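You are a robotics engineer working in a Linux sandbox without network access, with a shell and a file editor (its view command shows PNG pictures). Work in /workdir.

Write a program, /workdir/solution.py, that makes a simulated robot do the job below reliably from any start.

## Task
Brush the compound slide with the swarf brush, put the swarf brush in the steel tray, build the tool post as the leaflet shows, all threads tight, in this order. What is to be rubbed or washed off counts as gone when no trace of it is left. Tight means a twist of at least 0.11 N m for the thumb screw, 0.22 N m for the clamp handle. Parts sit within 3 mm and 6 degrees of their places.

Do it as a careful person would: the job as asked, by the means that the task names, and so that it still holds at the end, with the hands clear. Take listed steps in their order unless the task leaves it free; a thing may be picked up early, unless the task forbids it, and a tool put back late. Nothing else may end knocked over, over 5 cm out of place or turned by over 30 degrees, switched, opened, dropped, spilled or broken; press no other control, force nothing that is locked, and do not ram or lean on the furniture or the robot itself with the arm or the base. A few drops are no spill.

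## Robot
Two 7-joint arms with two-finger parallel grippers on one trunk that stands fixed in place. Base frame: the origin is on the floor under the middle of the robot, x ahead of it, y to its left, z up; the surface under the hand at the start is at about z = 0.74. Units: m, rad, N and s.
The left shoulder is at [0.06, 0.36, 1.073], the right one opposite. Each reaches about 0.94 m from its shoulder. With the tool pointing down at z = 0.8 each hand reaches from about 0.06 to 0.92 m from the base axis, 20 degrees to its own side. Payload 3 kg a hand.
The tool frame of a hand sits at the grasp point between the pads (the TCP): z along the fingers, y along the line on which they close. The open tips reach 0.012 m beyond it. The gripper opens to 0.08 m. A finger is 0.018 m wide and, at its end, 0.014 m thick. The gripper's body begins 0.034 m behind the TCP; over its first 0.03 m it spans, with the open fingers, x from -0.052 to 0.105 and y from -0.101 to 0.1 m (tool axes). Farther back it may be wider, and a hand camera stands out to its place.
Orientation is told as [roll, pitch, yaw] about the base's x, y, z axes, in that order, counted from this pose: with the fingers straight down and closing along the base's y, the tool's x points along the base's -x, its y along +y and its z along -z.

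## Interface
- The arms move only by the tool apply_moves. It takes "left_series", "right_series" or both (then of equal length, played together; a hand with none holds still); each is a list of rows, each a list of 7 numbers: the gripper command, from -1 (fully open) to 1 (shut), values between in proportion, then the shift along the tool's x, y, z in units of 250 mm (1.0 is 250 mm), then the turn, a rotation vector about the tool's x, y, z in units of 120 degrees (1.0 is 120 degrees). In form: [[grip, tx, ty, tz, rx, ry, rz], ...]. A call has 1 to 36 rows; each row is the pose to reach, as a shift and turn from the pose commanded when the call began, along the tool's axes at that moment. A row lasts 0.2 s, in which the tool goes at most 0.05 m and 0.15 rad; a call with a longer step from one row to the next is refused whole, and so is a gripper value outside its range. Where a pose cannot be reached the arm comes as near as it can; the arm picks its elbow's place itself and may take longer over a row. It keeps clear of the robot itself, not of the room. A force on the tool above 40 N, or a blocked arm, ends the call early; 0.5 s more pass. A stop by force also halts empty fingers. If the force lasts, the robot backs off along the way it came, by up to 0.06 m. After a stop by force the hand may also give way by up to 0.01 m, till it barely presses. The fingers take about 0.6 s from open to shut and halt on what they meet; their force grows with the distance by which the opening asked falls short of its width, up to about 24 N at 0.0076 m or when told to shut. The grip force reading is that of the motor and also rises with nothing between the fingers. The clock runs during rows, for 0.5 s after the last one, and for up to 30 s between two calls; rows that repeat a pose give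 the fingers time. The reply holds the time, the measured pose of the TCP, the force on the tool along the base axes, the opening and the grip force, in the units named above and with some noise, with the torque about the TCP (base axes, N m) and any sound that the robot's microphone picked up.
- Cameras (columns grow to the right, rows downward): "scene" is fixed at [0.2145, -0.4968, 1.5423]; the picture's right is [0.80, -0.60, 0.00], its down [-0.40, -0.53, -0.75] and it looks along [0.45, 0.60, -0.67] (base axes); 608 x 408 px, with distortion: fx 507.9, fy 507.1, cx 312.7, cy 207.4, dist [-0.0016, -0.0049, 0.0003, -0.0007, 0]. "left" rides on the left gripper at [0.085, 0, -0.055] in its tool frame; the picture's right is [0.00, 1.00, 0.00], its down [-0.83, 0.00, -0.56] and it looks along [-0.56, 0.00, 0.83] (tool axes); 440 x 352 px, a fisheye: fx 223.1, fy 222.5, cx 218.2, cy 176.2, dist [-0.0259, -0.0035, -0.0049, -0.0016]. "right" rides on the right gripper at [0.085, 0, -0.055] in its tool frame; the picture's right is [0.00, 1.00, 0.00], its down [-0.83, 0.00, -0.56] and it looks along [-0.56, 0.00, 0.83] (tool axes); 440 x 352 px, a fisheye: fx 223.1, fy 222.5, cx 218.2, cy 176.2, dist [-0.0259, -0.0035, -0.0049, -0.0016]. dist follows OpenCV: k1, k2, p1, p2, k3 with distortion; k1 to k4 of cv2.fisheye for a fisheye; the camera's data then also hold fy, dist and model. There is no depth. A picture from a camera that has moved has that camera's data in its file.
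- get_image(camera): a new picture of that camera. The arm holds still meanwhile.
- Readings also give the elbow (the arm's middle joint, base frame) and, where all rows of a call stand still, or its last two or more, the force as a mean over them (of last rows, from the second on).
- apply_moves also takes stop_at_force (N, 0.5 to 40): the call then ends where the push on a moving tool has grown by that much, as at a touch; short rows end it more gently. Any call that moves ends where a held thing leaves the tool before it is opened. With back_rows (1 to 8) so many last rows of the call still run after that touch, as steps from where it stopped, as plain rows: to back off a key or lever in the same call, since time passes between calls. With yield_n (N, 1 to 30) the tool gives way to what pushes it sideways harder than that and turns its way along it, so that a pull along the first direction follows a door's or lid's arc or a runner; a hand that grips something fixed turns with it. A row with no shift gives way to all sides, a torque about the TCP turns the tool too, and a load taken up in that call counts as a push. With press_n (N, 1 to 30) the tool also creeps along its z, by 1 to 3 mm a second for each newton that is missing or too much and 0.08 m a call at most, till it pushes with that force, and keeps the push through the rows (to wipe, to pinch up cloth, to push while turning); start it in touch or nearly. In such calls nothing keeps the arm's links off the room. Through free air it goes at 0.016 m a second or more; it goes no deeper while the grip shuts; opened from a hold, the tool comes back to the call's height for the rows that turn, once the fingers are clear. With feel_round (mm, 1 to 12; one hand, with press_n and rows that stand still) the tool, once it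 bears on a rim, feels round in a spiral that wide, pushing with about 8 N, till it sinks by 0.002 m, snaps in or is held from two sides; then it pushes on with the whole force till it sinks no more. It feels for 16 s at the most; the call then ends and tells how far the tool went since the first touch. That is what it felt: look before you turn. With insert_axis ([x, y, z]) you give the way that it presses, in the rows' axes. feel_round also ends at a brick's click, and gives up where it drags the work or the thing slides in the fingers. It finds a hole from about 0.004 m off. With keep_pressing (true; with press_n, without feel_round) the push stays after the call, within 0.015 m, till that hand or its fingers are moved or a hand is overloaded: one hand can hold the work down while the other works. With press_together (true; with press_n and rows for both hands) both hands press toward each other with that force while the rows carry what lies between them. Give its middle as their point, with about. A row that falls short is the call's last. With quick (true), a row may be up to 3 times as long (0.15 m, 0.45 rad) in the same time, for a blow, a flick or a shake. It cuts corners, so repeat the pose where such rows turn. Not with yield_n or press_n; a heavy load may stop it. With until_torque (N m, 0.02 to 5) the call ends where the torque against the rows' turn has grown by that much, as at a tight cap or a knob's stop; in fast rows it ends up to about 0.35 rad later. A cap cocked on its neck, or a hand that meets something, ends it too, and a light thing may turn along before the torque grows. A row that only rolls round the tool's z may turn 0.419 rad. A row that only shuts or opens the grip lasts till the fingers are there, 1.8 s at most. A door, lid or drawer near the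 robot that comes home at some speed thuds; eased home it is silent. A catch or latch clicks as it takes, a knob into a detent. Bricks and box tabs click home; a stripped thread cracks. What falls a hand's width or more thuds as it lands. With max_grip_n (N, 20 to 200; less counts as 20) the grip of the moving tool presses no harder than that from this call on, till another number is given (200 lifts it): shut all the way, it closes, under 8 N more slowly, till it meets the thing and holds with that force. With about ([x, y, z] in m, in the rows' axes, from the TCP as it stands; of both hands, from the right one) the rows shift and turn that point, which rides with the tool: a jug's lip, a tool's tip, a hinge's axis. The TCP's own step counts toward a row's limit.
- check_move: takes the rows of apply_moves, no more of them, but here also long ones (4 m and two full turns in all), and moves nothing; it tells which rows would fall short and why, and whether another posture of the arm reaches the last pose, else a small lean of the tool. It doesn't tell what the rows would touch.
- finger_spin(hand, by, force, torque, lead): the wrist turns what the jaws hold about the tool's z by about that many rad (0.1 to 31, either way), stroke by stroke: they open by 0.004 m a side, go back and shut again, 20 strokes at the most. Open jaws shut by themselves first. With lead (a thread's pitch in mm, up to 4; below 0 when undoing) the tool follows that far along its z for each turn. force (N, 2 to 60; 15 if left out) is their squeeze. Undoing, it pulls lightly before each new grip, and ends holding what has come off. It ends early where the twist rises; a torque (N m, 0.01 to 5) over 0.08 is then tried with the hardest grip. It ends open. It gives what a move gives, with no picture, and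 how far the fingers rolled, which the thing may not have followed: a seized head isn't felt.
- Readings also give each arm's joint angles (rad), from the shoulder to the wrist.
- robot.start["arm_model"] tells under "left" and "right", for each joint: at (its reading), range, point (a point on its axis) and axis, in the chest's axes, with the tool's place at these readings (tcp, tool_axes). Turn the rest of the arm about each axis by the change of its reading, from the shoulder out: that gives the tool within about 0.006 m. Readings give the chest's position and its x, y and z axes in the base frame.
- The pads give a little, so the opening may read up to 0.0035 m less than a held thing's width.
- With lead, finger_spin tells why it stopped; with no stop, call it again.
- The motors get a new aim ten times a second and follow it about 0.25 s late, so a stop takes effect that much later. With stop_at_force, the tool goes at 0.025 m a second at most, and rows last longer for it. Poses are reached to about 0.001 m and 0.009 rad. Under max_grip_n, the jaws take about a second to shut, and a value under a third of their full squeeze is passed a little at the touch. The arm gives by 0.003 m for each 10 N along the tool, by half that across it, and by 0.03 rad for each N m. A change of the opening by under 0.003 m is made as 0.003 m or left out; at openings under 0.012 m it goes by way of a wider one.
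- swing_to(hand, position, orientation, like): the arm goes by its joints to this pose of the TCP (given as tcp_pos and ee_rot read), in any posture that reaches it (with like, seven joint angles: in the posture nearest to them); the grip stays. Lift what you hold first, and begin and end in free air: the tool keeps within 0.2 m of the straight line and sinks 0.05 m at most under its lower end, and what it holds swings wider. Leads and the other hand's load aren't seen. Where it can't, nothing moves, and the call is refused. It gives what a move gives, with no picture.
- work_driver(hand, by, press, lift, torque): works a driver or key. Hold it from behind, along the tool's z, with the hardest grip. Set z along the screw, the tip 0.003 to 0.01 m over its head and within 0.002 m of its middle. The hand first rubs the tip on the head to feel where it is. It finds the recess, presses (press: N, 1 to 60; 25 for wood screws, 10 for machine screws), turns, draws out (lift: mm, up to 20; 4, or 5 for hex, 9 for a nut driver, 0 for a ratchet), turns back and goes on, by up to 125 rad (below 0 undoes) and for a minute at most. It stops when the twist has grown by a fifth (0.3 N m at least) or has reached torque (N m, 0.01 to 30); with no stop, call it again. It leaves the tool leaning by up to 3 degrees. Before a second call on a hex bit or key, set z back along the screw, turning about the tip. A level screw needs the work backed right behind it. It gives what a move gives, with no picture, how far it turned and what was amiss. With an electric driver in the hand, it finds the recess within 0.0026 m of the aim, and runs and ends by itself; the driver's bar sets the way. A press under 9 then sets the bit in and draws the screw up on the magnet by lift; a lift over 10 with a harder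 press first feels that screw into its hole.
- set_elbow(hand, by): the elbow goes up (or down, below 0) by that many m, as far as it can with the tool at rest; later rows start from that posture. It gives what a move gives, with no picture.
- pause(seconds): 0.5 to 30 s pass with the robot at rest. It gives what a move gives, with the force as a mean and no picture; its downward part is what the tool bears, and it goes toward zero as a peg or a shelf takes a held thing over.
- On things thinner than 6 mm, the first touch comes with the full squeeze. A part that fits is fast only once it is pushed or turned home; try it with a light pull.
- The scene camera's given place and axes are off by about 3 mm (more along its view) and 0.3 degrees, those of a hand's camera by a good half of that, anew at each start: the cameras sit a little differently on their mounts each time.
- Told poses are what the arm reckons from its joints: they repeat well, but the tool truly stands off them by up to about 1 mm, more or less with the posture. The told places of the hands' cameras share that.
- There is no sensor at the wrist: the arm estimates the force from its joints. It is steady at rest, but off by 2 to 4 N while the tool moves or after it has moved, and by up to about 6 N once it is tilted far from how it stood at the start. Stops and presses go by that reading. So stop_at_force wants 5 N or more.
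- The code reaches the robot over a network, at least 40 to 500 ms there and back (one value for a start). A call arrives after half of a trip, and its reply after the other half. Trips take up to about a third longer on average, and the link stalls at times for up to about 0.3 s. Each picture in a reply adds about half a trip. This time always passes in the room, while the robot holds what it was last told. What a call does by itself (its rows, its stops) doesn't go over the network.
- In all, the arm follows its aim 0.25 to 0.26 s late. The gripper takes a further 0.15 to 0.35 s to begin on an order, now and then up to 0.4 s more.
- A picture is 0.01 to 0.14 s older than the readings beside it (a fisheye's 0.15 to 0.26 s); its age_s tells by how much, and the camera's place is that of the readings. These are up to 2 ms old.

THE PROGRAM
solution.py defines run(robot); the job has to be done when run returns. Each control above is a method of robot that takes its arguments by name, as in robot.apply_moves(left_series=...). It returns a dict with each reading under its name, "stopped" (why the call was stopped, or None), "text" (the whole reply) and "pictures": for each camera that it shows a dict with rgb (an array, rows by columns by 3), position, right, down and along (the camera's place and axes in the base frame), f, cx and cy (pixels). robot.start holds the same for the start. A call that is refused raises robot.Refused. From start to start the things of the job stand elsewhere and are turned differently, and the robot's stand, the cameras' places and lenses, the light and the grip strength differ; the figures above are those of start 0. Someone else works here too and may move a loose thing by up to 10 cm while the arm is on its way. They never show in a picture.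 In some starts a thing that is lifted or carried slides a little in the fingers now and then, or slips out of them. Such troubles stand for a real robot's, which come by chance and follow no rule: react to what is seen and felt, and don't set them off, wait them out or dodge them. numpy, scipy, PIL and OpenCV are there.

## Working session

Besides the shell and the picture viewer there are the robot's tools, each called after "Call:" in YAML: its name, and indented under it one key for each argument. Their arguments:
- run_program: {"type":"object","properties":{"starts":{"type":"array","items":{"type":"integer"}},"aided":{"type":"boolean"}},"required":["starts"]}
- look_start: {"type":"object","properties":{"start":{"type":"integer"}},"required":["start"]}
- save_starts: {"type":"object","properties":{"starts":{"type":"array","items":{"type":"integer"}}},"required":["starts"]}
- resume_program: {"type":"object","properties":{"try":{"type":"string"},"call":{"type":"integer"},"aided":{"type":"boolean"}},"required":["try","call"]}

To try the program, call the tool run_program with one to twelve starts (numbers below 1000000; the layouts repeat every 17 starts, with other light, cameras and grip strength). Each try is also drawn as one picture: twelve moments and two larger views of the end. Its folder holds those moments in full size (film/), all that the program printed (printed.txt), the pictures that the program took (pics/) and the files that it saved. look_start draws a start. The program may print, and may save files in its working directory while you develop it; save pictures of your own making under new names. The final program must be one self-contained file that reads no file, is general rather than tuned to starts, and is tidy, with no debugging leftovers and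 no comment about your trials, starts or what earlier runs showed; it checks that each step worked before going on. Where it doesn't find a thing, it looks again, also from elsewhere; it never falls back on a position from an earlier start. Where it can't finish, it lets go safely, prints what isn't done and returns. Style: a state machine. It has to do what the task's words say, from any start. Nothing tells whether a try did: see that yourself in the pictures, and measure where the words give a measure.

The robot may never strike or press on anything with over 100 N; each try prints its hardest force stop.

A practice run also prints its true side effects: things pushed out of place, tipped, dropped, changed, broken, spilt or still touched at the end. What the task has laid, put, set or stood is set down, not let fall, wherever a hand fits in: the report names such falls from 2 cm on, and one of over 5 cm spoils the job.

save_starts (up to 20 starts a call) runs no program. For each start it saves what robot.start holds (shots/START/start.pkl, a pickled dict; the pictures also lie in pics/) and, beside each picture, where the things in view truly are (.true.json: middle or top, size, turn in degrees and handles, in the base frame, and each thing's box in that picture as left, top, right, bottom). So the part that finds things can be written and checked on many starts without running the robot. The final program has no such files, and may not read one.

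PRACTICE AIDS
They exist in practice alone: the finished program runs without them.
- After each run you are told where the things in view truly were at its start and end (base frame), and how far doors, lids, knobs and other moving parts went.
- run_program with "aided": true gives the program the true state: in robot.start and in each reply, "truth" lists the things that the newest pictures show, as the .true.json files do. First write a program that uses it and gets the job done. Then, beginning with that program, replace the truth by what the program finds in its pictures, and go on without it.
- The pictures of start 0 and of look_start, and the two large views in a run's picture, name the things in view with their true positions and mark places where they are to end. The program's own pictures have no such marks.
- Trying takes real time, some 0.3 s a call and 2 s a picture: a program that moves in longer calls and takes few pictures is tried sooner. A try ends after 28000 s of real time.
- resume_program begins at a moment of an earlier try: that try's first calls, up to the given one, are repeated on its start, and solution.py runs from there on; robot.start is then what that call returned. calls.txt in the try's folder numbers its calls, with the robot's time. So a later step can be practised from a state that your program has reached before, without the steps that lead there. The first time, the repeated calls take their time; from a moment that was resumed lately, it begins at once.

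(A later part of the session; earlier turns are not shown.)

```bash
cd /workdir; uptime; free -m; cmp solution.py /tmp/final_058.py && echo same; ls runs | tail -12; ls runs/058_start70/pics | head -20; ls runs/058_start67/pics | tail -20; cat tools/dev.py
```

```text
 20:26:59 up  1:14,  0 users,  load average: 0.00, 0.16, 0.87
               total        used        free      shared  buff/cache   available
Mem:            3984         305        3739          13         128        3679
Swap:              0           0           0
same
057_start24
057_start37
058_start67
058_start68
058_start69
058_start70
058_start71
058_start72
058_start73
058_start75
058_start76
058_start91
000_left.json
000_left.png
000_right.json
000_right.png
000_scene.json
000_scene.png
005_left.json
005_left.png
008_left.json
008_left.png
010_left.json
010_left.png
014_left.json
014_left.png
017_left.json
017_left.png
019_left.json
019_left.png
026_right.json
026_right.png
724_left.json
724_left.png
730_right.json
730_right.png
732_right.json
732_right.png
734_right.json
734_right.png
737_right.json
737_right.png
741_right.json
741_right.png
743_right.json
743_right.png
748_left.json
748_left.png
750_left.json
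750_left.png
752_left.json
752_left.png
import sys,glob,pickle,json,time,os
exec(''.join(open(f).read() for f in sorted(glob.glob('/workdir/src/[a-y]_*.py'))))
np.set_printoptions(precision=2,suppress=True,linewidth=170)
def grid(ims,n):
    ims=list(ims); h=max(i.shape[0] for i in ims); w=max(i.shape[1] for i in ims)
    ims=[np.pad(i,((0,h-i.shape[0]),(0,w-i.shape[1]),(0,0))) for i in ims]
    while len(ims)%n: ims.append(ims[0]*0)
    return np.vstack([np.hstack(ims[i:i+n]) for i in range(0,len(ims),n)])
def save(im,name='a'): cv2.imwrite(f'/workdir/view/{name}.png',np.ascontiguousarray(np.clip(im,0,255).astype(np.uint8)[:,:,::-1]))
CAM=np.eye(4); CAM[:3,3]=85,0,-55; _a=np.radians(34.2); CAM[:3,:3]=np.array([[0,1,0],[-np.cos(_a),0,-np.sin(_a)],[-np.sin(_a),0,np.cos(_a)]]).T
def mkview(p,lens,opening=80):
    v=View(p,lens,None); v.hand=Thing(hand_kind(opening),v.told@inv(CAM)); v.raw=p['rgb']; return v
def loadpic(f):
    p=json.load(open(f.replace('.png','.json'))); p['rgb']=cv2.imread(f)[:,:,::-1].copy(); return p
def survey(L):
    yc,d=pickle.load(open(f'/workdir/data/L{L}.pkl','rb'))
    lenses={s:Lens(p) for s,p,t in d[:2]}
    truth={}
    for s,p,t in d:
        for x in (t['things'] if isinstance(t,dict) else t):
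            if 'centre' in x: truth[(x['name'],tuple(np.round(x['centre'],2)))]=x
    return yc*1000,lenses,[mkview(p,lenses[s]) for s,p,t in d],list(truth.values())
def overlay(v,things,scene=None,centre=None,half=40,scale=4,edges=False):
    scene=things if scene is None else scene
    if centre is None: x0,y0,w,h=0,0,440,352
    else:
        c=v.project(np.array(centre,float)); x0,y0=int(c[0])-half,int(c[1])-half; w=h=2*half
    M=np.array([[scale,0,-x0*scale+scale/2-.5],[0,scale,-y0*scale+scale/2-.5]],float)
    im=cv2.warpAffine(getattr(v,'raw',v.rgb).astype(np.uint8),M,(int(w*scale),int(h*scale)),flags=cv2.INTER_CUBIC)
    for t in things:
        if t is v.hand:
            P=np.concatenate([s.creases(2)[:,0] for s in t.shapes()])
        else: P=find_edges(v,t,scene,2).points
        for u in v.project(P)@M[:,:2].T+M[:,2]: cv2.circle(im,(int(u[0]*8),int(u[1]*8)),8 if scale>2 else 4,(0,255,255),-1,cv2.LINE_AA,3)
    return im
from scipy.spatial import cKDTree
def shapefit(build,p,cases,reach=3,sigma=1.5,pose_slack=None):
    """one GN step on the dict of params p; cases = [(thing, views, scene)]; poses are marginalised"""
    names=list(p); K=build(p); Ks=[build({**p,n:p[n]+1e-3}) for n in names]
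    H=np.eye(len(names))/sigma**2; b=np.zeros(len(names))
    for thing,views,scene in cases:
        thing.kind=K; A=[];E=[]
        for v in views:
            e=find_edges(v,thing,scene,reach)
            if not len(e.points): continue
            o=thing.outline(v.eye)[:,0]; idx=cKDTree(o).query(e.points)[1]; J=[]
            for k in Ks:
                o2=Thing(k,thing.pose).outline(v.eye)[:,0]
                J.append(np.sum((o2-o)[idx]*e.slopes,1)/1e-3 if len(o2)==len(o) else np.zeros(len(idx)))
            J=np.array(J).T; J[np.abs(J)>20]=0
            A.append(np.c_[J,e.slopes,np.cross(e.points-thing.place,e.slopes)]); E.append(e)
        if not A: continue
        A=np.concatenate(A); e=Edges(*(np.concatenate([getattr(x,n) for x in E]) for n in Edges.__annotations__))
        t,s=e.match(np.zeros(len(A)),reach*0.45); W=A.T*s/4; h=W@A; g=W@t; n=len(names)
        h[n:,n:]+=np.diag(1/(LEVEL if pose_slack is None else pose_slack)**2); S=h[:n,n:]@inv(h[n:,n:]); H+=h[:n,:n]-S@h[n:,:n]; b+=g[:n]-S@g[n:]
    d=np.linalg.solve(H,b); return {n:p[n]+x for n,x in zip(names,d)},np.sqrt(np.diag(inv(H)))
def show(p): print({k:round(float(v),1) for k,v in p.items()})
def staged(L):
    yc,lenses,views,truth=survey(L)
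    slide=Thing(SLIDE,shift(770,yc+20,781)@turn('z',90) if L!=6 else shift(834,yc+17,781)@turn('z',35))
    oth=[Thing(TRAY,shift(745,yc+322,755)),Thing(BRUSH,shift(660,yc+155,768)@turn('z',-90)),Thing(BLUE_TOOL,shift(780,yc+232,768)),Thing(RED_TOOL,shift(785,yc-200,768)@turn('z',180)),Thing(WASHER,shift(660,yc-258,764))]
    if L not in(7,11,13,15): oth.append(Thing(HANDLE,shift(767,yc-275,773)))
    board=Thing(BOARD,shift(745,yc,755))
    fit({board:LEVEL,slide:LEVEL,**{l:MOUNT*1.5 for l in lenses.values()}},views,oth,(8,5,3,2))
    return yc,lenses,views,truth,board,slide,oth
NAMES={'steel tray':'tray','blue turning tool':'blue tool','red turning tool':'red tool'}
MID={'thumb screw':(0,0,-15),'compound slide':(-60,0,22.3),'tray':(0,0,9),'swarf brush':(-30,0,0),'blue tool':(3,0,0),'red tool':(3,0,0),'clamp handle':(33,0,9)}
def compare(t,truth):
    c=point_in(t.pose,MID.get(t.kind.name,(0,0,0))); best=None
    for x in truth:
        if NAMES.get(x['name'],x['name'])==t.kind.name and 'centre' in x:
            e=c-np.array(x['centre'])*1000
            if best is None or norm(e)<norm(best[0]): best=(e,angle_between(t.pose[:3,2],UP)-x['tilt'],x)
    return best

def overview(L):
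    s=pickle.load(open(f'/workdir/shots/{L}/start.pkl','rb'))
    vs=[mkview(s['pictures'][k],Lens(s['pictures'][k])) for k in('left','right')]
    pose,c=best_rectangle(vs,(1,1,-2),block((-140,140),(-360,285),(-15,0),'board'),spread_over(range(600,900,14),range(-350,350,14),755,range(-16,17,4)))
    board=Thing(BOARD,pose); o=fit({board:LEVEL,**{v.lens:MOUNT for v in vs}},vs,[],(10,6,3))
    pose,c2=best_rectangle(vs,(0,0,1),LEAFLET.shapes[0],board.pose@spread_over(range(150,300,12),range(-300,300,12),-15,range(-20,21,4)))
    lf=Thing(LEAFLET,pose); o2=fit({lf:LEVEL*2},vs,[board],(10,6,3))
    return board,lf
KINDS={k.name:k for k in (TABLE,LEAFLET,BOARD,TRAY,SLIDE,BRUSH,PIN,SLEEVE,TURRET,RED_TOOL,BLUE_TOOL,SCREW,WASHER,COLLAR,HANDLE)}
def loaded(L):
    yc,lenses,views,truth=survey(L); ths,lp=pickle.load(open('/workdir/data/found.pkl','rb'))[L]
    for k in lp: lenses[k].pose=lp[k]
    return views,truth,[Thing(KINDS[n],p) for n,p in ths]
def near(views,c,n): 
    vs=[v for v in views if v.shows(np.array([c]),[])[0]]
    return sorted(vs,key=lambda v:norm(v.eye-c))[:n]
def label(im,t):
    im=np.ascontiguousarray(im); cv2.putText(im,str(t),(2,14),0,0.45,(255,255,255),1); return im
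def trace(*a): 
    if TRACE: print(*[np.round(x,2) if isinstance(x,(np.ndarray,float)) else x for x in a])
TRACE=True
class FakeRobot:
    def __init__(s,L): s.start=pickle.load(open(f'/workdir/shots/{L}/start.pkl','rb'))
def bench_of(L):
    views,truth,sc=loaded(L); b=Bench(sc[0],sc[2]); b.things=sc[3:]; r=FakeRobot(L)
    return b,[Arm(r,'left'),Arm(r,'right')]
def offered(*a): pass
def seen(*a): pass
def swarfed(*a): pass
def notes(t): return t
import builtins; builtins._G=globals()
_SHARED = {f'k{k.name}': k for k in globals().copy().values() if isinstance(k, Kind)} | {f's{i}': s for i, s in enumerate(SEATS)}
def state(run,n):
    u=pickle.Unpickler(open(f'/workdir/runs/{run}/state{n:04d}.pkl','rb')); u.persistent_load=lambda n: None if n=='robot' else _SHARED[n]
    job=Job.__new__(Job); d,name=u.load(); job.__dict__.update(d); return job
def pics(run,job,a,b):
    out=[]; f=open(f'/workdir/runs/{run}/views.pkl','rb')
    while f.peek(1):
        m=pickle.load(f)
        if a<=m['n']<=b:
            v=View.__new__(View); v.lens=job.arms[m['side']=='right'].lens; v.hand=Thing(hand_kind(m['opening']),m['hand']); v.told=m['told']; v.rgb=cv2.imdecode(m['rgb'],1).astype(np.float32); v.n=m['n']; v.colours=None; v.m=m; out.append(v)
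    return out
```

```bash
cd /workdir && cat src/g* src/i*
```

```text
# ---------------------------------------------------------------- the arms

TOUCH = 6.5


def pose_of(position, axes):
    pose = shift(*np.array(position) * 1000)
    pose[:3, :3] = Rotation.from_matrix(np.transpose(axes)).as_matrix()
    return pose


class Chain:
    """An arm's joints, to tell beforehand what it reaches and where its wrist will be."""

    def __init__(self, model, chest):
        self.at, (self.low, self.high) = np.array(model['at']), np.array(model['range']).T
        self.points = apply(chest, np.array(model['point']) * 1000)
        self.axes = unit(np.array(model['axis'])) @ chest[:3, :3].T
        self.tool = chest @ pose_of(model['tcp'], model['tool_axes'])

    def forward(self, joints):
        """For each row of joint angles: the tool's pose, and the points and axes of the joints."""
        turned, moved, points, axes = np.tile(np.eye(3), (len(joints), 1, 1)), 0, [], []
        for point, axis, angle in zip(self.points, self.axes, (joints - self.at).T[:, :, None, None]):
            points.append(turned @ point + moved)
            axes.append(turned @ axis)
            cross = np.cross(np.eye(3), axis)
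            turned = turned @ (np.eye(3) + np.sin(angle) * cross + (1 - np.cos(angle)) * (cross @ cross))
            moved = points[-1] - turned @ point
        poses = np.tile(np.eye(4), (len(joints), 1, 1))
        poses[:, :3, :3], poses[:, :3, 3] = turned, moved
        return poses @ self.tool, np.stack(points, 1), np.stack(axes, 1)

    def solve(self, poses):
        """Joint angles with the elbow up for each pose, and their strain: 0 at ease, infinite out of reach."""
        def bearing(vectors):
            return np.arctan2(vectors[..., 1], vectors[..., 0])

        joints = np.tile(self.at * (1, 0, 0, 0, 0, 0, 1) + (0, 0.8, 0, 1.3, 0, 1.0, 0), (len(poses), 1))
        swing = bearing(poses[:, :3, 3] - self.points[0]) - bearing(self.tool[:3, 3] - self.points[0])
        roll = bearing(poses[:, :2, 0] + poses[:, 1::-1, 1] * (-1, 1)) - bearing(self.tool[:3, 0])
        joints[:, 0] += swing * self.axes[0, 2]
        joints[:, 6] += (roll - swing) * self.axes[6, 2]
        for elbow_play in [0] * 6 + [0.4] * 8:
            reached, points, axes = self.forward(joints)
            turning = np.cross(reached[:, :3, :3], poses[:, :3, :3], axis=1).sum(2) / 2
            error, play = np.c_[(poses - reached)[:, :3, 3] / 300, turning], np.array([1, 1, elbow_play, 1, 1, 1, 1])
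            slopes = np.dstack([np.cross(axes, reached[:, None, :3, 3] - points) / 300, axes]) * play[:, None]
            stiffness = slopes @ np.swapaxes(slopes, 1, 2) + 3e-4 * np.eye(7)
            step = np.linalg.solve(stiffness, slopes @ error[..., None])[..., 0] * play
            joints += step / np.maximum(np.abs(step).max(1, keepdims=True) / 0.5, 1)
            joints[:, 3] = np.maximum(joints[:, 3], 0.58)
        middle = (self.low[6] + self.high[6]) / 2
        joints[:, 6] = (joints[:, 6] - middle + np.pi) % (2 * np.pi) + middle - np.pi
        room = np.minimum(joints - self.low, self.high - joints).min(1)
        strain = np.maximum(0.6 - room, 0) * 1.5 + np.maximum(0.95 - joints[:, 3], 0) * 5
        return joints, np.where((norm(error) < 0.002) & (room > 0.15), strain, np.inf)

    def wrist_points(self, joints):
        """Points round the underside of the wrist and the forearm."""
        _, points, axes = self.forward(joints)
        elbow, wrist, flange = points[:, 3], points[:, 4], points[:, 6]
        behind = flange + axes[:, 6] * dot(wrist - flange, axes[:, 6])[:, None]
        middles = np.stack([behind, wrist, 0.75 * wrist + 0.25 * elbow, (wrist + elbow) / 2], 1)
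        shell = np.vstack([-UP] + [circle(1, 0.55) * np.sin(slope) - UP * np.cos(slope) for slope in (0.6, 1.1)])
        return (middles[:, :, None] + 62 * shell).reshape(len(joints), -1, 3)


def between(start, end, stride):
    """Poses after start up to end, at most a stride and a slight turn apart."""
    step = step_between(start, end)
    count = int(max(norm(step[:3]) / stride, norm(step[3:]) / 0.12)) + 1
    return [nudged(start, step * (i + 1) / count) for i in range(count)]


class Arm:
    """One arm with its readings, its camera and the thing that it holds."""

    def __init__(self, robot, side):
        self.robot, self.side, start = robot, side, robot.start
        self.chain = Chain(start['arm_model'][side], pose_of(start['chest position'], start['chest axes']))
        self.lens = Lens(start['pictures'][side])
        self.offset, self.pads = np.eye(4), np.zeros(3)
        self.load = self.grasped = self.hold = self.width = self.square = self.aim = None
        self.read(start)
        self.asked = min(self.opening, WIDE_OPEN)
        self.mount = inv(self.told) @ self.view(start['pictures'][side]).told

    def read(self, reply):
        position, angles, self.joints, self.force, opening = (
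            np.array(reply[f'{self.side}_{name}']) for name in ('tcp_pos', 'ee_rot', 'joint angles', 'force', 'opening'))
        self.told = pose_of(position, (Rotation.from_euler('xyz', angles).as_matrix() * (-1, 1, -1)).T)
        self.opening, self.stopped, self.text = float(opening) * 1000, reply['stopped'], reply['text']
        if self.aim is None or self.stopped or 'is now the measured' in self.text or 'out of reach' in self.text:
            self.aim = self.told
        if self.load:
            self.load.pose = self.pose @ self.hold

    @property
    def pose(self):
        """Where the fingers truly are."""
        return self.told @ self.offset

    def view(self, picture=None):
        picture = picture or self.robot.get_image(camera=self.side)['pictures'][self.side]
        return View(picture, self.lens, Thing(hand_kind(self.opening), self.pose))

    def play(self, poses, openings=(), **options):
        """Go through the poses and any openings, one to a row; tell whether nothing stopped the arm.

        Rows count from the commanded pose, which is reckoned along and drawn toward the readings in free moves.
        """
        poses, openings = list(poses), iter(openings)
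        while poses:
            rows, start = [], self.aim
            while poses and len(rows) < 36:
                step = step_between(np.eye(4), inv(start) @ poses[0] @ inv(self.offset))
                if rows and norm(step[3:]) > 2.9:
                    break
                self.asked = next(openings, self.asked)
                rows.append([1 - 2 * self.asked / WIDE_OPEN, *step[:3] / 250, *step[3:] / np.radians(120)])
                self.aim = poses.pop(0) @ inv(self.offset)
            try:
                self.read(self.robot.apply_moves(**{f'{self.side}_series': np.array(rows).tolist()}, **options))
            except self.robot.Refused as refusal:
                self.aim = start
                raise Setback(f'a move was refused: {refusal}') from refusal
            if self.stopped or poses and 'out of reach' in self.text:
                return False
        if not options:
            lag = step_between(self.aim, self.told)
            trace('   lag', lag) if norm(lag[:3]) > 2.5 else None
            self.aim = nudged(self.aim, lag * np.repeat([1 - 1.2 / max(norm(lag[:3]), 1.7), 0.3], 3))
        return True

    def short_of(self, pose):
        return norm((self.pose - pose)[:3, 3])

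    def follow(self, poses, slack=4, openings=()):
        """Go through the poses, and make sure of ending within the slack of the last."""
        free = self.play(poses, openings)
        if free and slack < self.short_of(poses[-1]) < 20:
            free = self.play(self.path(poses[-1:]))
        if not free or self.short_of(poses[-1]) > slack:
            raise Setback(f'the {self.side} arm was held up: {self.stopped or "it fell short"}')

    def path(self, corners, stride=35):
        """The poses that go straight from corner to corner and come to rest."""
        poses = [self.pose]
        for corner in corners:
            poses += between(poses[-1], corner, stride) + [corner]
        return poses[1:] + poses[-1:]

    def move(self, *corners, stride=35, slack=4):
        self.follow(self.path(corners, stride), slack)

    def feel(self, goal, stride, force=TOUCH):
        """Go slowly toward the goal, but stop at a touch; tell whether there was none."""
        return self.play(self.path([goal], stride), stop_at_force=force)

    def rest(self, rows=3, **options):
        self.play([self.aim @ self.offset] * rows, **options)

    def set_opening(self, opening):
        self.asked = float(np.clip(opening, 0, WIDE_OPEN))
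        self.rest(2)

    def holds(self, width):
        """Whether the shut fingers stand as they do on a thing of this width, which dents the pads a little."""
        return width - 3.5 < self.opening < width + 0.3

    def points(self):
        """Points all round the hand and its load, in the tool frame."""
        points = [BODY_POINTS, finger_points(min(self.opening, self.asked), max(self.opening, self.asked))]
        if self.load:
            points.append(apply(self.hold, self.load.kind.skin[0][thinned(len(self.load.kind.skin[0]), 200)]))
        return np.vstack(points)

    def clear_heights(self, poses, terrain, margin=12):
        """The height for each pose from which on hand and load pass over everything by more than the margin."""
        points = apply(poses, self.points())
        return poses[..., 2, 3] + (terrain.height(points, margin) - points[..., 2]).max(-1) + margin + 2

    def raised(self, pose, terrain, least=0):
        """The pose raised by the least given, and further if it takes that to be clear of everything."""
        return shift(z=max(self.clear_heights(pose, terrain) - pose[2, 3], least)) @ pose

    def vantage(self, points, terrain):
        """A pose, tilted as the hand is now, from which its camera sees the points well past fingers and load."""
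        middle, eye = points.mean(0), self.mount[:3, 3]
        aim = point_in(self.pose @ self.mount, 150 * UP)
        places = spread_over(range(-120, 121, 20), range(-120, 121, 20), 0, range(-90, 91, 45))
        poses = shift(*middle) @ places @ shift(*-aim) @ self.pose
        poses[:, 2, 3] = np.maximum(poses[:, 2, 3], self.clear_heights(poses, terrain))
        rays = apply(inv(poses), points) - eye
        pixels = self.lens.project(rays @ self.mount[:3, :3])
        shown = sample(self.lens.usable.astype(np.float32), pixels + 0.1 * (pixels - self.lens.centre)) > 0.99
        for shape in hand_kind(self.opening).shapes + Thing(self.load.kind, self.hold).shapes():
            near, far = replace(shape, half=shape.half + 4).span(eye, unit(rays))
            shown &= (near > far) | (far < 0)
        back = point_in(poses, eye)[:, None] - points
        for way in (10, 20, 30, 45, 60):
            passing = points + way * unit(back)
            shown &= terrain.height(passing) < passing[..., 2]
        merit = shown.mean(1) ** 6 * (150 / norm(rays) * np.sqrt(np.clip(unit(back)[..., 2], 0, 0.8))).mean(1)
        return poses[np.argmax(merit - 0.1 * self.chain.solve(poses)[1])]

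    def mind_elbow(self, terrain):
        """Bring the elbow back up, high above the bench, if it has wandered far aside."""
        pose = shift(z=70) @ self.raised(self.pose, terrain)
        told = pose @ inv(self.offset)
        (joints,), (strain,) = self.chain.solve(told[None])
        if abs(joints[2] - self.joints[2]) < 0.6 or np.isinf(strain):
            return
        self.move(pose, slack=40)
        angles = Rotation.from_matrix(told[:3, :3] * (-1, 1, -1)).as_euler('xyz')
        trace('elbow', self.joints, joints)
        with suppress(self.robot.Refused):
            self.read(self.robot.swing_to(hand=self.side, position=(told[:3, 3] / 1000).tolist(),
                                          orientation=angles.tolist(), like=joints.tolist()))
            self.aim = self.told
            trace('swung', self.joints, self.short_of(pose))

    def travel(self, goal, terrain, slack=4):
        """Up, over and down to the goal, climbing no sooner than need be and turning the way that the joints allow."""
        self.mind_elbow(terrain)
        (joints,), _ = self.chain.solve(goal[None])
        shares = np.linspace(0, 1, 61)[:, None]
        path = self.chain.forward(self.joints + shares * (joints - self.joints))[0]
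        path[:, :3, 3] = self.pose[:3, 3] + shares * (goal - self.pose)[:3, 3]
        path[0], path[-1] = self.pose, goal
        needed, gone = self.clear_heights(path, terrain), norm((path - self.pose)[:, :2, 3])
        climb = np.minimum((needed - np.maximum(gone - 25, 0)).max() + gone, needed.max())
        path[:, 2, 3] = np.maximum(path[:, 2, 3], climb)
        steps = np.array([step_between(*pair) for pair in zip(path, path[1:])])
        stride = 22 if self.load else 40
        rows = np.r_[0, np.maximum(norm(steps[:, :3]) / stride, norm(steps[:, 3:]) / 0.13).cumsum()]
        marks = np.interp(np.linspace(0, rows[-1], int(rows[-1]) + 2)[1:], rows, np.arange(61)).clip(0, 59.999)
        over = [nudged(path[int(mark)], steps[int(mark)] * (mark % 1)) for mark in marks]
        up, down = between(self.pose, path[0], 25), between(path[-1], goal, 30)
        self.follow(up + up[-1:] + over + over[-1:] + down + [goal] * 2, slack)


# ---------------------------------------------------------------- what is known of the bench

TIERS = ([TRAY, SLIDE, BRUSH, RED_TOOL, BLUE_TOOL], [TURRET], [HANDLE], [SLEEVE, WASHER, COLLAR, PIN] + [SCREW] * 4)
SWARF = np.array([-63.0, 0, 0])
BRUSH_TIP, BRUSH_SLOPE, BRUSH_DIP, DIPS = (98, 0, -6), 30, 13, (0, 0, 3, 6, 9, 9)
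STROKES = [(lane, way) for lane, way in zip((0, 0, -9, -9, 9, 9, 0, 0), (25, -25) * 4)]


@dataclass(eq=False)
class Seat:
    """Where a part belongs, in the frame of the thing that carries it, and how it gets there.

    A threaded part stops short of its seat, and takes about so many turns to reach the twist (N m) that it needs.
    """
    kind: Kind
    carrier: Kind
    pose: np.ndarray
    catches: tuple = ()
    aside: float = 0.0
    short: float = 0.0
    turns: float = 0.0
    twist: float = 0.0


SEATS = [
    Seat(PIN, SLIDE, shift(*PIN_HOLE, -2), (12.5,)),
    Seat(SLEEVE, SLIDE, shift(z=20.5), (70.5,)),
    Seat(TURRET, SLIDE, shift(z=21), (70.5, 41, 8.5)),
    Seat(RED_TOOL, TURRET, shift(-22.5, 0, -4) @ turn('z', 90), aside=-18),
    Seat(BLUE_TOOL, TURRET, shift(22.5, 0, -4) @ turn('z', -90), aside=18),
    *(Seat(SCREW, TURRET, shift(*at, 37.7), (14,), short=5, turns=4, twist=0.11) for at in SCREW_HOLES),
    Seat(WASHER, SLIDE, shift(z=44), (25.5,), short=3),
    Seat(COLLAR, SLIDE, shift(z=53), (24.5,)),
    Seat(HANDLE, SLIDE, shift(z=78), (3.6,), short=7.4, turns=4, twist=0.22),
]


class Bench:
    """The board, the leaflet and the loose things.

    Fitted holds the parts that sit in their seats, and mirages what was not there on a closer look.
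    """

    def __init__(self, board, leaflet):
        self.board, self.leaflet = board, leaflet
        self.things, self.fitted, self.mirages = [], {}, []

    def the(self, kind):
        thing = next((thing for thing in self.things if thing.kind is kind), None)
        if thing is None:
            raise Setback(f'the {kind.name} is not found')
        return thing

    def spare(self, kind):
        return [thing for thing in self.things if thing.kind is kind and thing not in self.fitted.values()]

    def scene(self, *without):
        fixed = [self.board, Thing(TABLE, self.board.pose), self.leaflet]
        return fixed + [thing for thing in self.things if thing not in without]

    def terrain(self, *without):
        return Terrain(self.board.place, self.scene(*without))

    def seat_pose(self, seat):
        return self.the(seat.carrier).pose @ seat.pose

    def in_tray(self, brush):
        points = apply(inv(self.the(TRAY).pose) @ brush.pose, BRUSH.skin[0])
        return np.all(np.abs(points) < (136, 37, 26))

    def group(self, carrier):
        """A thing with all the parts that are fitted to it."""
        parts = [part for seat, part in self.fitted.items() if seat.carrier is carrier.kind]
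        return [carrier] + [thing for part in parts for thing in self.group(part)]

    def whole(self, carrier):
        """A thing and the parts that are fitted to it, as one."""
        group = self.group(carrier)
        if len(group) == 1:
            return Thing(carrier.kind, carrier.pose)
        shapes = [shape.moved(inv(carrier.pose)) for thing in group for shape in thing.shapes()]
        return Thing(Kind(carrier.kind.name, shapes, 4), carrier.pose)

    def move(self, carrier, pose):
        change = pose @ inv(carrier.pose)
        for thing in self.group(carrier):
            thing.pose = change @ thing.pose

    def goal(self, seat):
        """The place for a part to be let down to, which for a threaded one is where the thread begins."""
        turns = SPINS if seat.twist else symmetries(seat.kind)
        poses = shift(z=seat.short) @ seat.pose @ turns
        return Place(self.the(seat.carrier), poses, seat.catches, aside=(seat.aside, 0, 0),
                     keyed=seat.kind is TURRET, threaded=seat.kind is HANDLE)

    def sweep(self, terrain):
        """The place of the brush in the middle of the swarf, in each heading that keeps its strokes off all else."""
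        slide, corners = self.the(SLIDE), tuple((x, y, -DIPS[-1]) for x, y in STROKES[2:6])
        poses = shift(*SWARF - BRUSH_DIP * UP) @ SPINS @ turn('y', BRUSH_SLOPE) @ inv(shift(*BRUSH_TIP))
        points = np.concatenate([apply(slide.pose @ shift(*corner) @ poses, BRUSH.skin[0]) for corner in corners], 1)
        clear = room_for(points + DIPS[-1] * UP, terrain, [7], [-BRUSH_DIP - 2]) > 0
        return Place(slide, poses[clear & (np.abs(poses[:, 0, 0]) < 0.3)], reaches=corners, then=self.tray_place())

    def tray_place(self):
        return Place(self.the(TRAY), shift(z=11) @ SPINS[::12])

    def stands(self, thing):
        """The free holes, pegs and bars for a thing."""
        others = [other.place for other in self.things if other is not thing]
        catches = {SCREW: (15,), PIN: (7.5,), WASHER: (), BRUSH: ()}.get(thing.kind, (8,))
        return [Place(self.board, stand @ (SPINS if thing.kind is HANDLE else symmetries(thing.kind)), catches)
                for stand in STANDS.get(thing.kind, [])
                if all(norm(point_in(self.board.pose, stand[:3, 3]) - other) > 24 for other in others)]

    def bare_spots(self, terrain):
        """The barest spot on either half of the board, in the board's frame."""
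        spots = np.dstack([*np.mgrid[-140:141:4.0, -360:361:4.0], np.zeros((71, 181))])
        bare = np.abs(terrain.height(apply(self.board.pose, spots), 2) - self.board.place[2]) < 1
        room = 4 * ndimage.distance_transform_edt(np.pad(bare, 1))[1:-1, 1:-1]
        merit = np.minimum(room, 55) - 0.15 * np.maximum(spots[..., 0], 0) - 0.03 * np.abs(spots[..., 1])
        return [spots[half][merit[half].argmax()] for half in (spots[..., 1] > 0, spots[..., 1] < 0)]

    def clearings(self, kind, terrain):
        """Places for a thing to rest on the bare spots."""
        places = []
        steady = {SCREW: SCREW.rests[1:2], HANDLE: LYING}.get(kind, kind.rests)
        for spot, rest in itertools.product(self.bare_spots(terrain), steady):
            rolls = SPINS[:1] if rest in (0, *LYING) else SPINS[::12]
            poses = np.concatenate(SPINS[:, None] @ tilted(rest) @ rolls)
            lowest = apply(poses[0], kind.creases[:, 0])[:, 2].min()
            poses = shift(*spot - lowest * UP) @ poses
            poses = poses[room_for(apply(self.board.pose @ poses, kind.skin[0]), terrain, [7], [-1.5]) > 0]
            if len(poses):
                places.append(Place(self.board, poses, bare=True))
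        return places

    def stops(self, thing, terrain):
        """Where a thing may be set down on its way. To stand the short pin up, the hand needs the slide's height."""
        deck = [Place(self.the(SLIDE), shift(*SWARF + 10.5 * UP) @ SPINS, bare=True)] if thing.kind is PIN else []
        return self.stands(thing) + self.clearings(thing.kind, terrain) + deck
```

```bash
cd /workdir && cat src/h*
```

```text
# ---------------------------------------------------------------- choosing grasps and ways

@dataclass
class Pinch:
    """Two opposite faces to hold a thing by, along the y of this pose; half is their size along x and z."""
    pose: np.ndarray
    width: float
    half: tuple
    cost: float = 0.0


TOOL_PINCHES = [Pinch(shift(x), 12, (7, 6)) for x in (-44, 0, 43)]
PINCHES = {
    BRUSH: [Pinch(shift(-28), 17.8, (12, 4.5)), Pinch(shift(-56), 17.8, (6, 4.5), 2), Pinch(shift(-84), 20, (6, 4.5), 3),
            Pinch(shift(30), 38, (10, 6.5), 4)],
    PIN: [Pinch(shift(), 8, (0, 10)), Pinch(turn('x', 90), 21, (3, 3), 3)],
    SLEEVE: [Pinch(shift(), 20, (0, 20)), Pinch(turn('x', 90), 42, (9, 9), 3)],
    TURRET: [Pinch(shift(z=14), 58, (28, 7))],
    RED_TOOL: TOOL_PINCHES,
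    BLUE_TOOL: TOOL_PINCHES,
    SCREW: [Pinch(shift(), 18, (0, 5.5)), Pinch(shift(z=-19), 7.5, (0, 12), 3),
            Pinch(shift(-6.3) @ turn('y', -90) @ turn('z', 90), 12, (3.5, 2.4), 3),
            Pinch(shift(z=-35.5) @ turn('y', -80.2) @ shift(20.5) @ turn('z', 90), 44, (2.5, 3), 6)],
    WASHER: [Pinch(shift(), 26, (1, 2))],
    COLLAR: [Pinch(shift(), 24, (0, 7)), Pinch(turn('x', 90), 14, (9, 9), 3)],
    HANDLE: [Pinch(shift(z=-6) @ turn('z', angle), 28, (0, 11), abs(angle) / 150)
             for angle in (0, 35, -35, 65, -65, 78, -78, 90)] + [Pinch(turn('x', 90), 36, (10, 10), 3)],
}
SLANTS = (5, 12, 20, 30, 37, 45, 52, 60, 75, 90, 105, 120, 135, 150, 165)
DEPTHS = (0, 3, 5.5, 7.5, 9, 10.5, 12, 13.5, 15, 16.5)
SPINS = np.array([turn('z', -angle) for angle in range(0, 360, 15)])
DOWN = turn('y', 180)
# The width to appraise shut fingers with, which leaves them no room to open, and how many poses go at a time.
SHUT, BATCH = -5, 1200


@dataclass
class Grasps:
    """Poses of the hand in a thing's frame, the widths that it meets there, and how poor each hold is."""
    poses: np.ndarray
    widths: np.ndarray
    costs: np.ndarray


def pinch_poses(kind, pinch, awkward):
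    """Poses of the hand in the pinch's frame, in one stack for each way that it may point."""
    along = pinch.pose[2, 2] > 0.5
    slants = [0] + [side * slant for slant in SLANTS for side in (-1, 1) if slant <= 90 or kind is SCREW and along]
    rolls = (0,) if kind.repeat <= 180 and along else (0, 180)
    anchors = np.array([shift(z=z) for z in ticks(pinch.half[1], 9)])
    asides, depths = ((-6, -3, 0, 3, 6), DEPTHS) if awkward else ((0,), DEPTHS[:7])
    offsets = np.array([shift(aside, 0, -depth) for aside in asides for depth in depths])
    return [np.concatenate(anchors[:, None] @ turn('y', 180 - slant) @ turn('z', roll) @ offsets)
            for slant in slants for roll in rolls]


def pinch_grasps(kind, pinch, poses):
    """Those of the poses at which the pads get a hold and the hand is clear of the thing, with widths and costs."""
    patch = np.array([(x, 0, z) for x in ticks(pinch.half[0], 1.5) for z in ticks(pinch.half[1], 0.5)])
    on_pad = apply(inv(poses), patch)[..., ::2] - PAD_MIDDLE
    touching = (np.abs(on_pad) < PAD_HALF - 0.8).all(2)[..., None]
    middle = (on_pad * touching).sum(1) / (touching.sum(1) + 1e-9)
    extent = np.sqrt(12 * ((on_pad - middle[:, None]) ** 2 * touching).sum((1, 2)) / (touching.sum((1, 2)) + 1e-9))
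    costs = pinch.cost + 3 * np.maximum(1 - extent / 10, 0) + 0.5 * (norm(middle) / 8) ** 2
    least, firm = {WASHER: (1.9, 2), PIN: (2.9, 3)}.get(kind, (2.9, 6))
    costs += np.maximum(firm - extent, 0)
    poses, costs = pinch.pose @ poses[extent > least], costs[extent > least]
    points = apply(inv(poses), kind.skin[0][thinned(len(kind.skin[0]), 300)])
    points = np.concatenate([points, points + 14 * UP], 1)
    clear = np.min([shape.distance(points).min(1) for shape in hand_kind(pinch.width + 5).shapes], 0) > 1
    return poses[clear], np.full(clear.sum(), float(pinch.width)), costs[clear]


@cache
def grasps_of(kind, awkward=False):
    """The usual holds on a kind of thing, or a choice that also has those with just an edge of the pads."""
    stacks = [pinch_grasps(kind, pinch, poses) for pinch in PINCHES[kind] for poses in pinch_poses(kind, pinch, awkward)]
    columns = [np.concatenate(parts) for parts in zip(*stacks)]
    kept = np.sort(np.random.default_rng(0).permutation(len(columns[0]))[:5000])
    return Grasps(*(column[kept] for column in columns))


def symmetries(kind):
    """The turns that leave a thing as it is."""
    spins = SPINS[::int(kind.repeat // 15) or 1]
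    return np.concatenate([spins, spins @ turn('x', 180)]) if kind in REVERSIBLE else spins


def alike(kind, poses):
    """For each pair of poses: whether a thing lies the same way in both."""
    axes = poses[:, :3, 2] if kind.repeat == 0 else poses[:, :3, :3].reshape(-1, 9)
    return norm(axes[:, None] - axes) < 0.01


@dataclass(eq=False)
class Place:
    """Poses in another thing's frame, all as good as each other, where a thing is or may go.

    The hand has to fit in at the shifts in reaches as well. The thing comes down shifted aside, and may catch at
    the heights in catches; where it is keyed, it takes a turn to get past the last of them. Where it is threaded,
    the hand should be able to turn on through the following poses. A bare place takes a thing however it is
    held. Then is where the thing goes next, with the same hold if that can be.
    """
    anchor: Thing
    poses: np.ndarray
    catches: tuple = ()
    reaches: tuple = ()
    aside: tuple = (0, 0, 0)
    keyed: bool = False
    threaded: bool = False
    bare: bool = False
    then: 'Place' = None


def room_for(points, terrain, margins, gaps):
    """For each set of points: the widest margin within which all tops stay the matching gap below them."""
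    room, left = np.zeros(len(points)), np.arange(len(points))
    for margin, gap in zip(margins, gaps):
        left = left[(points[left, :, 2] - terrain.height(points[left], margin)).min(1) > gap]
        room[left] = margin
    return room


def appraise(hands, widths, terrain, arms):
    """For poses of the hand: their cost for each arm, the fingers' room, and the angle of each arm's last joint."""
    if len(hands) > BATCH:
        batches = [appraise(hands[i:i + BATCH], widths[i:i + BATCH], terrain, arms) for i in range(0, len(hands), BATCH)]
        return [np.concatenate(parts, -1) for parts in zip(*batches)]
    tilt, sideways = angle_between(hands[:, :3, 2], -UP), np.degrees(np.arcsin(np.abs(hands[:, 2, 1]).clip(0, 1)))
    cost = np.where((tilt < 68) & (sideways < 32), (tilt / 45) ** 2 + (sideways / 18) ** 2, np.inf)
    room = np.zeros(len(hands))
    for width in np.unique(widths):
        some = np.flatnonzero(np.isfinite(cost) & (widths == width))
        points = apply(hands[some], finger_points(width, width + 5))
        room[some] = room_for(points, terrain, (1, 2, 4, 7), [-0.5] * 4)
        cost[some] += np.interp(room[some], (1, 2, 4, 7), (2.5, 1, 0.3, 0), left=np.inf)
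        cost[some] += np.interp((points[..., 2] - terrain.height(points, 1)).min(1), (0, 1, 3), (1.5, 0.5, 0))
    some = np.flatnonzero(np.isfinite(cost))
    clear = room_for(apply(hands[some], BODY_POINTS), terrain, (2, 7), (2, 6))
    cost[some] += np.interp(clear, (2, 7), (1.5, 0), left=np.inf)
    some = np.flatnonzero(np.isfinite(cost))
    costs, rolls = np.full((len(arms), len(hands)), np.inf), np.zeros((len(arms), len(hands)))
    for i, arm in enumerate(arms if len(some) else []):
        joints, strain = arm.chain.solve(hands[some])
        clear = room_for(arm.chain.wrist_points(joints), terrain, [12], [5]) > 0
        costs[i, some], rolls[i, some] = np.where(clear, cost[some] + strain, np.inf), joints[:, 6]
    return costs, room, rolls


class Table:
    """The cost of having the hand at a place, by arm, grasp and pose of the place.

    With a skew the hand is turned off by that angle about the vertical, and closing it turns the thing after it.
    Where the thing may catch, the camera should look down on the place, or it cannot tell how far off that is.
    """

    def __init__(self, place, grasps, terrain, arms, skew=0):
        self.hands = place.anchor.pose @ place.poses @ grasps.poses[:, None]
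        self.hands[..., :3, :3] = turn('z', skew)[:3, :3] @ self.hands[..., :3, :3]
        shape = self.hands.shape[:2]
        widths, self.costs = np.repeat(grasps.widths + abs(skew) / 2, shape[1]), 0
        for reach in dict.fromkeys((*place.reaches, place.aside, (0, 0, 0))):
            hands = shift(*place.anchor.pose[:3, :3] @ reach) @ self.hands
            costs, room, rolls = appraise(hands.reshape(-1, 4, 4), widths, terrain, arms)
            self.costs = np.maximum(self.costs, costs.reshape(-1, *shape) + (abs(skew) / 12) ** 3)
        if place.catches:
            self.costs += np.interp((self.hands @ CAMERA.pose)[..., 2, 2], (-0.45, 0), (0, 1))
        self.openings = np.minimum(widths + 4 + room * 1.3, WIDE_OPEN).reshape(shape)
        self.rolls, self.runs = rolls.reshape(-1, *shape), np.zeros(self.costs.shape, int)
        if place.threaded:
            self.weigh_runs()

    def weigh_runs(self):
        """Count how many poses on the hand can turn from each, and favour the long runs."""
        going, worst = np.isfinite(self.costs), self.costs
        for ahead in range(1, 13):
            later, jump = np.roll(self.costs, -ahead, 2), np.roll(self.rolls, -ahead, 2) - np.roll(self.rolls, 1 - ahead, 2)
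            going = going & (later < self.costs + 1.6) & (np.abs(jump) < 1)
            self.runs, worst = self.runs + going, np.where(going, np.maximum(worst, later), worst)
        self.costs = np.where(self.runs > 1, worst + 12 / (self.runs + 1), np.inf)


def cheapest(costs):
    index = np.unravel_index(np.argmin(costs), costs.shape)
    return costs[index], index


@dataclass
class Pick:
    """The arm, the pose and the opening to come with; the thing's pose in the hand and its width afterwards.

    With a drag the thing is not gripped, but drawn along by that shift under the shut fingertips.
    """
    arm: Arm
    hand: np.ndarray
    opening: float = 0.0
    hold: np.ndarray = None
    width: float = None
    drag: np.ndarray = None


@dataclass
class Drop:
    """The place and its pose to put a thing at, and the opening to let go with.

    The hand may be stopped short of it by the lift, and can turn the thing on from there by the run.
    """
    route: 'Route'
    place: Place
    local: np.ndarray
    opening: float
    lift: float
    run: float

    @property
    def pose(self):
        return self.place.anchor.pose @ self.local


class Route:
    """The ways for a thing to its goal, directly or by setting it down at stops and taking it anew."""
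    HOP, GOOD_ENOUGH, CORNERED, DEAD_END = 3.0, 4.0, 22.0, 50.0
    LIFTS = (0, 2, 5, 10, 16)

    def __init__(self, kind, goal, stops, terrain, arms, doubt):
        self.kind, self.goal, self.stops, self.terrain, self.arms = kind, goal, stops, terrain, arms
        self.doubt = doubt
        self.consider(grasps_of(kind))

    def consider(self, grasps):
        self.grasps, self.flaws = grasps, grasps.costs + self.doubt(len(self.arms), len(grasps.costs))
        self.arrival = self.table(self.goal).costs.min(2)
        if self.goal.then:
            self.arrival += np.minimum(self.table(self.goal.then).costs.min(2), self.HOP)
        vars(self).pop('onward', None)

    def table(self, place):
        return Table(place, self.grasps, self.terrain, self.arms)

    @cached_property
    def onward(self):
        """The least cost to the goal by arm and grasp, and for each stop that of going on from each of its poses."""
        tables = {stop: self.table(stop).costs for stop in self.stops}
        ahead, onward = self.arrival, {}
        for _ in range(3):
            for stop, costs in tables.items():
                leaving = (costs + (self.flaws + ahead)[..., None]).min((0, 1)) + self.HOP + 1.5 * stop.bare
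                onward[stop] = np.where(alike(self.kind, stop.poses), leaving, np.inf).min(1)
            ahead = np.min([ahead] + [(costs + onward[stop]).min(2) for stop, costs in tables.items()], 0)
        return ahead, onward

    def pick(self, thing):
        """The best way, if there is any, to take the thing."""
        offers = []
        for skew in (0, 15, -15, 30, -30) if thing.kind.repeat == 0 else (0,):
            table = Table(Place(thing, symmetries(thing.kind)), self.grasps, self.terrain, self.arms, skew)
            costs = table.costs + self.flaws[..., None]
            for i, arm in enumerate(self.arms):
                costs[i] += 0.1 * np.abs(table.rolls[i] - arm.joints[6])
            cost, index = cheapest(costs + self.arrival[..., None])
            if not cost < costs.min() + self.GOOD_ENOUGH:
                cost, index = cheapest(costs + np.minimum(self.onward[0], self.DEAD_END)[..., None])
            offers.append((cost, index, table))
            if np.isfinite(cost) and costs[index] < self.GOOD_ENOUGH:
                break
        cost, (arm, grasp, variant), table = min(offers, key=lambda offer: offer[0])
        cramped = cost > self.DEAD_END or table.costs[arm, grasp, variant] > self.GOOD_ENOUGH
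        if cramped and self.grasps is grasps_of(self.kind):
            self.consider(grasps_of(self.kind, awkward=True))
            return self.pick(thing)
        cornered = table.costs[arm, grasp, variant] > self.CORNERED - 9 * self.doubt() or self.terrain.covers(thing)
        if cornered and (drag := self.drag(thing)):
            return drag
        if np.isinf(cost):
            return None
        trace('pick', thing.kind.name, self.arms[arm].side, 'cost', cost, 'at pick', table.costs[arm, grasp, variant], 'flaw', self.flaws[arm, grasp], 'arrival', self.arrival[arm, grasp], 'tilt', angle_between(table.hands[grasp, variant][:3, 2], -UP), 'grasp', self.grasps.poses[grasp][:3, 3], self.grasps.poses[grasp][:3, 2], self.grasps.widths[grasp], table.openings[grasp, variant])
        return Pick(self.arms[arm], table.hands[grasp, variant], table.openings[grasp, variant],
                    inv(self.grasps.poses[grasp]), self.grasps.widths[grasp])

    def drag(self, thing):
        """The best way, if there is any, to draw a cornered thing toward where the board is bare."""
        points, upward = apply(thing.pose, thing.kind.skin[0]), unit(thing.kind.skin[1]) @ thing.pose[2, :3]
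        tops = points[(upward > 0.65) & (points[:, 2] > Terrain(thing.place, [thing]).height(points, 3) - 2.5)]
        tips = np.array([DOWN @ turn('y', slant) @ shift(9 * np.sign(slant), aside, -12.2)
                         for slant in range(-60, 61, 15) for aside in (0, -4, 4, -8, 8)])
        ways, around = 32 * circle(1, 0.4), np.vstack([radius * circle(1, 0.4) for radius in (6, 14, 25, 40)])
        offers = []
        for top in tops[thinned(len(tops), 30)]:
            hands = np.concatenate(shift(*top) @ SPINS[:, None] @ tips)
            hands = hands[np.argsort(appraise(hands, np.full(len(hands), SHUT), self.terrain, self.arms)[0].min(0))[:100]]
            crowding = np.abs(self.terrain.height(top + ways[:, None] + around) - self.terrain.level).clip(0, 30).mean(1) / 2
            crowding += 2 * self.doubt(len(ways)) + 0.15 * (tops[:, 2].max() - top[2])
            for way in np.argsort(crowding)[:6]:
                passing = np.concatenate([shift(*ways[way] * share) @ hands for share in (0, 0.5, 1)])
                costs = appraise(passing, np.full(len(passing), SHUT), self.terrain, self.arms)[0]
                cost, (arm, hand) = cheapest(costs.reshape(-1, 3, len(hands)).max(1) + crowding[way])
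                offers.append((cost, Pick(self.arms[arm], shift(z=7) @ hands[hand], drag=ways[way])))
        cost, pick = min(offers, key=lambda offer: offer[0], default=(np.inf, None))
        trace('drag', cost, pick and (pick.arm.side, pick.hand[:3, 3].round(), pick.hand[:3, 2].round(2), pick.hand[:3, 1].round(2), pick.drag.round()))
        return pick if np.isfinite(cost) else None

    def drop(self, arm):
        """Where this arm, with the hold that it has, does best to put the thing."""
        grasp = Grasps(inv(arm.hold)[None], np.array([arm.width]), np.zeros(1))

        def offer(place, onward, lift):
            raised = replace(place, poses=shift(z=lift) @ place.poses)
            table = Table(raised, grasp, self.terrain, [arm])
            cost, index = cheapest(table.costs + onward + lift + 0.1 * np.abs(table.rolls - arm.joints[6]))
            return cost, Drop(self, place, place.poses[index[2]], table.openings[index[1:]], lift, 15 * table.runs[index])

        offers = [offer(self.goal, 0, lift) for lift in self.LIFTS[:2 if self.goal.catches else None] if arm.square]
        if min((cost for cost, _ in offers), default=np.inf) > self.GOOD_ENOUGH + 2:
            offers += [offer(stop, np.minimum(onward, self.DEAD_END), lift) for stop, onward in self.onward[1].items()
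                       for lift in self.LIFTS if arm.square or stop.bare]
        cost, drop = min(offers, key=lambda offer: offer[0], default=(np.inf, None))
        if np.isinf(cost):
            raise Setback(f'no place is found to put the {arm.load.kind.name}')
        trace('drop', 'goal' if drop.place is self.goal else 'stop', cost, drop.pose[:3, 3], 'tilt', angle_between((drop.pose @ inv(arm.hold))[:3, 2], -UP), 'run', drop.run, 'lift', drop.lift)
        return drop
```

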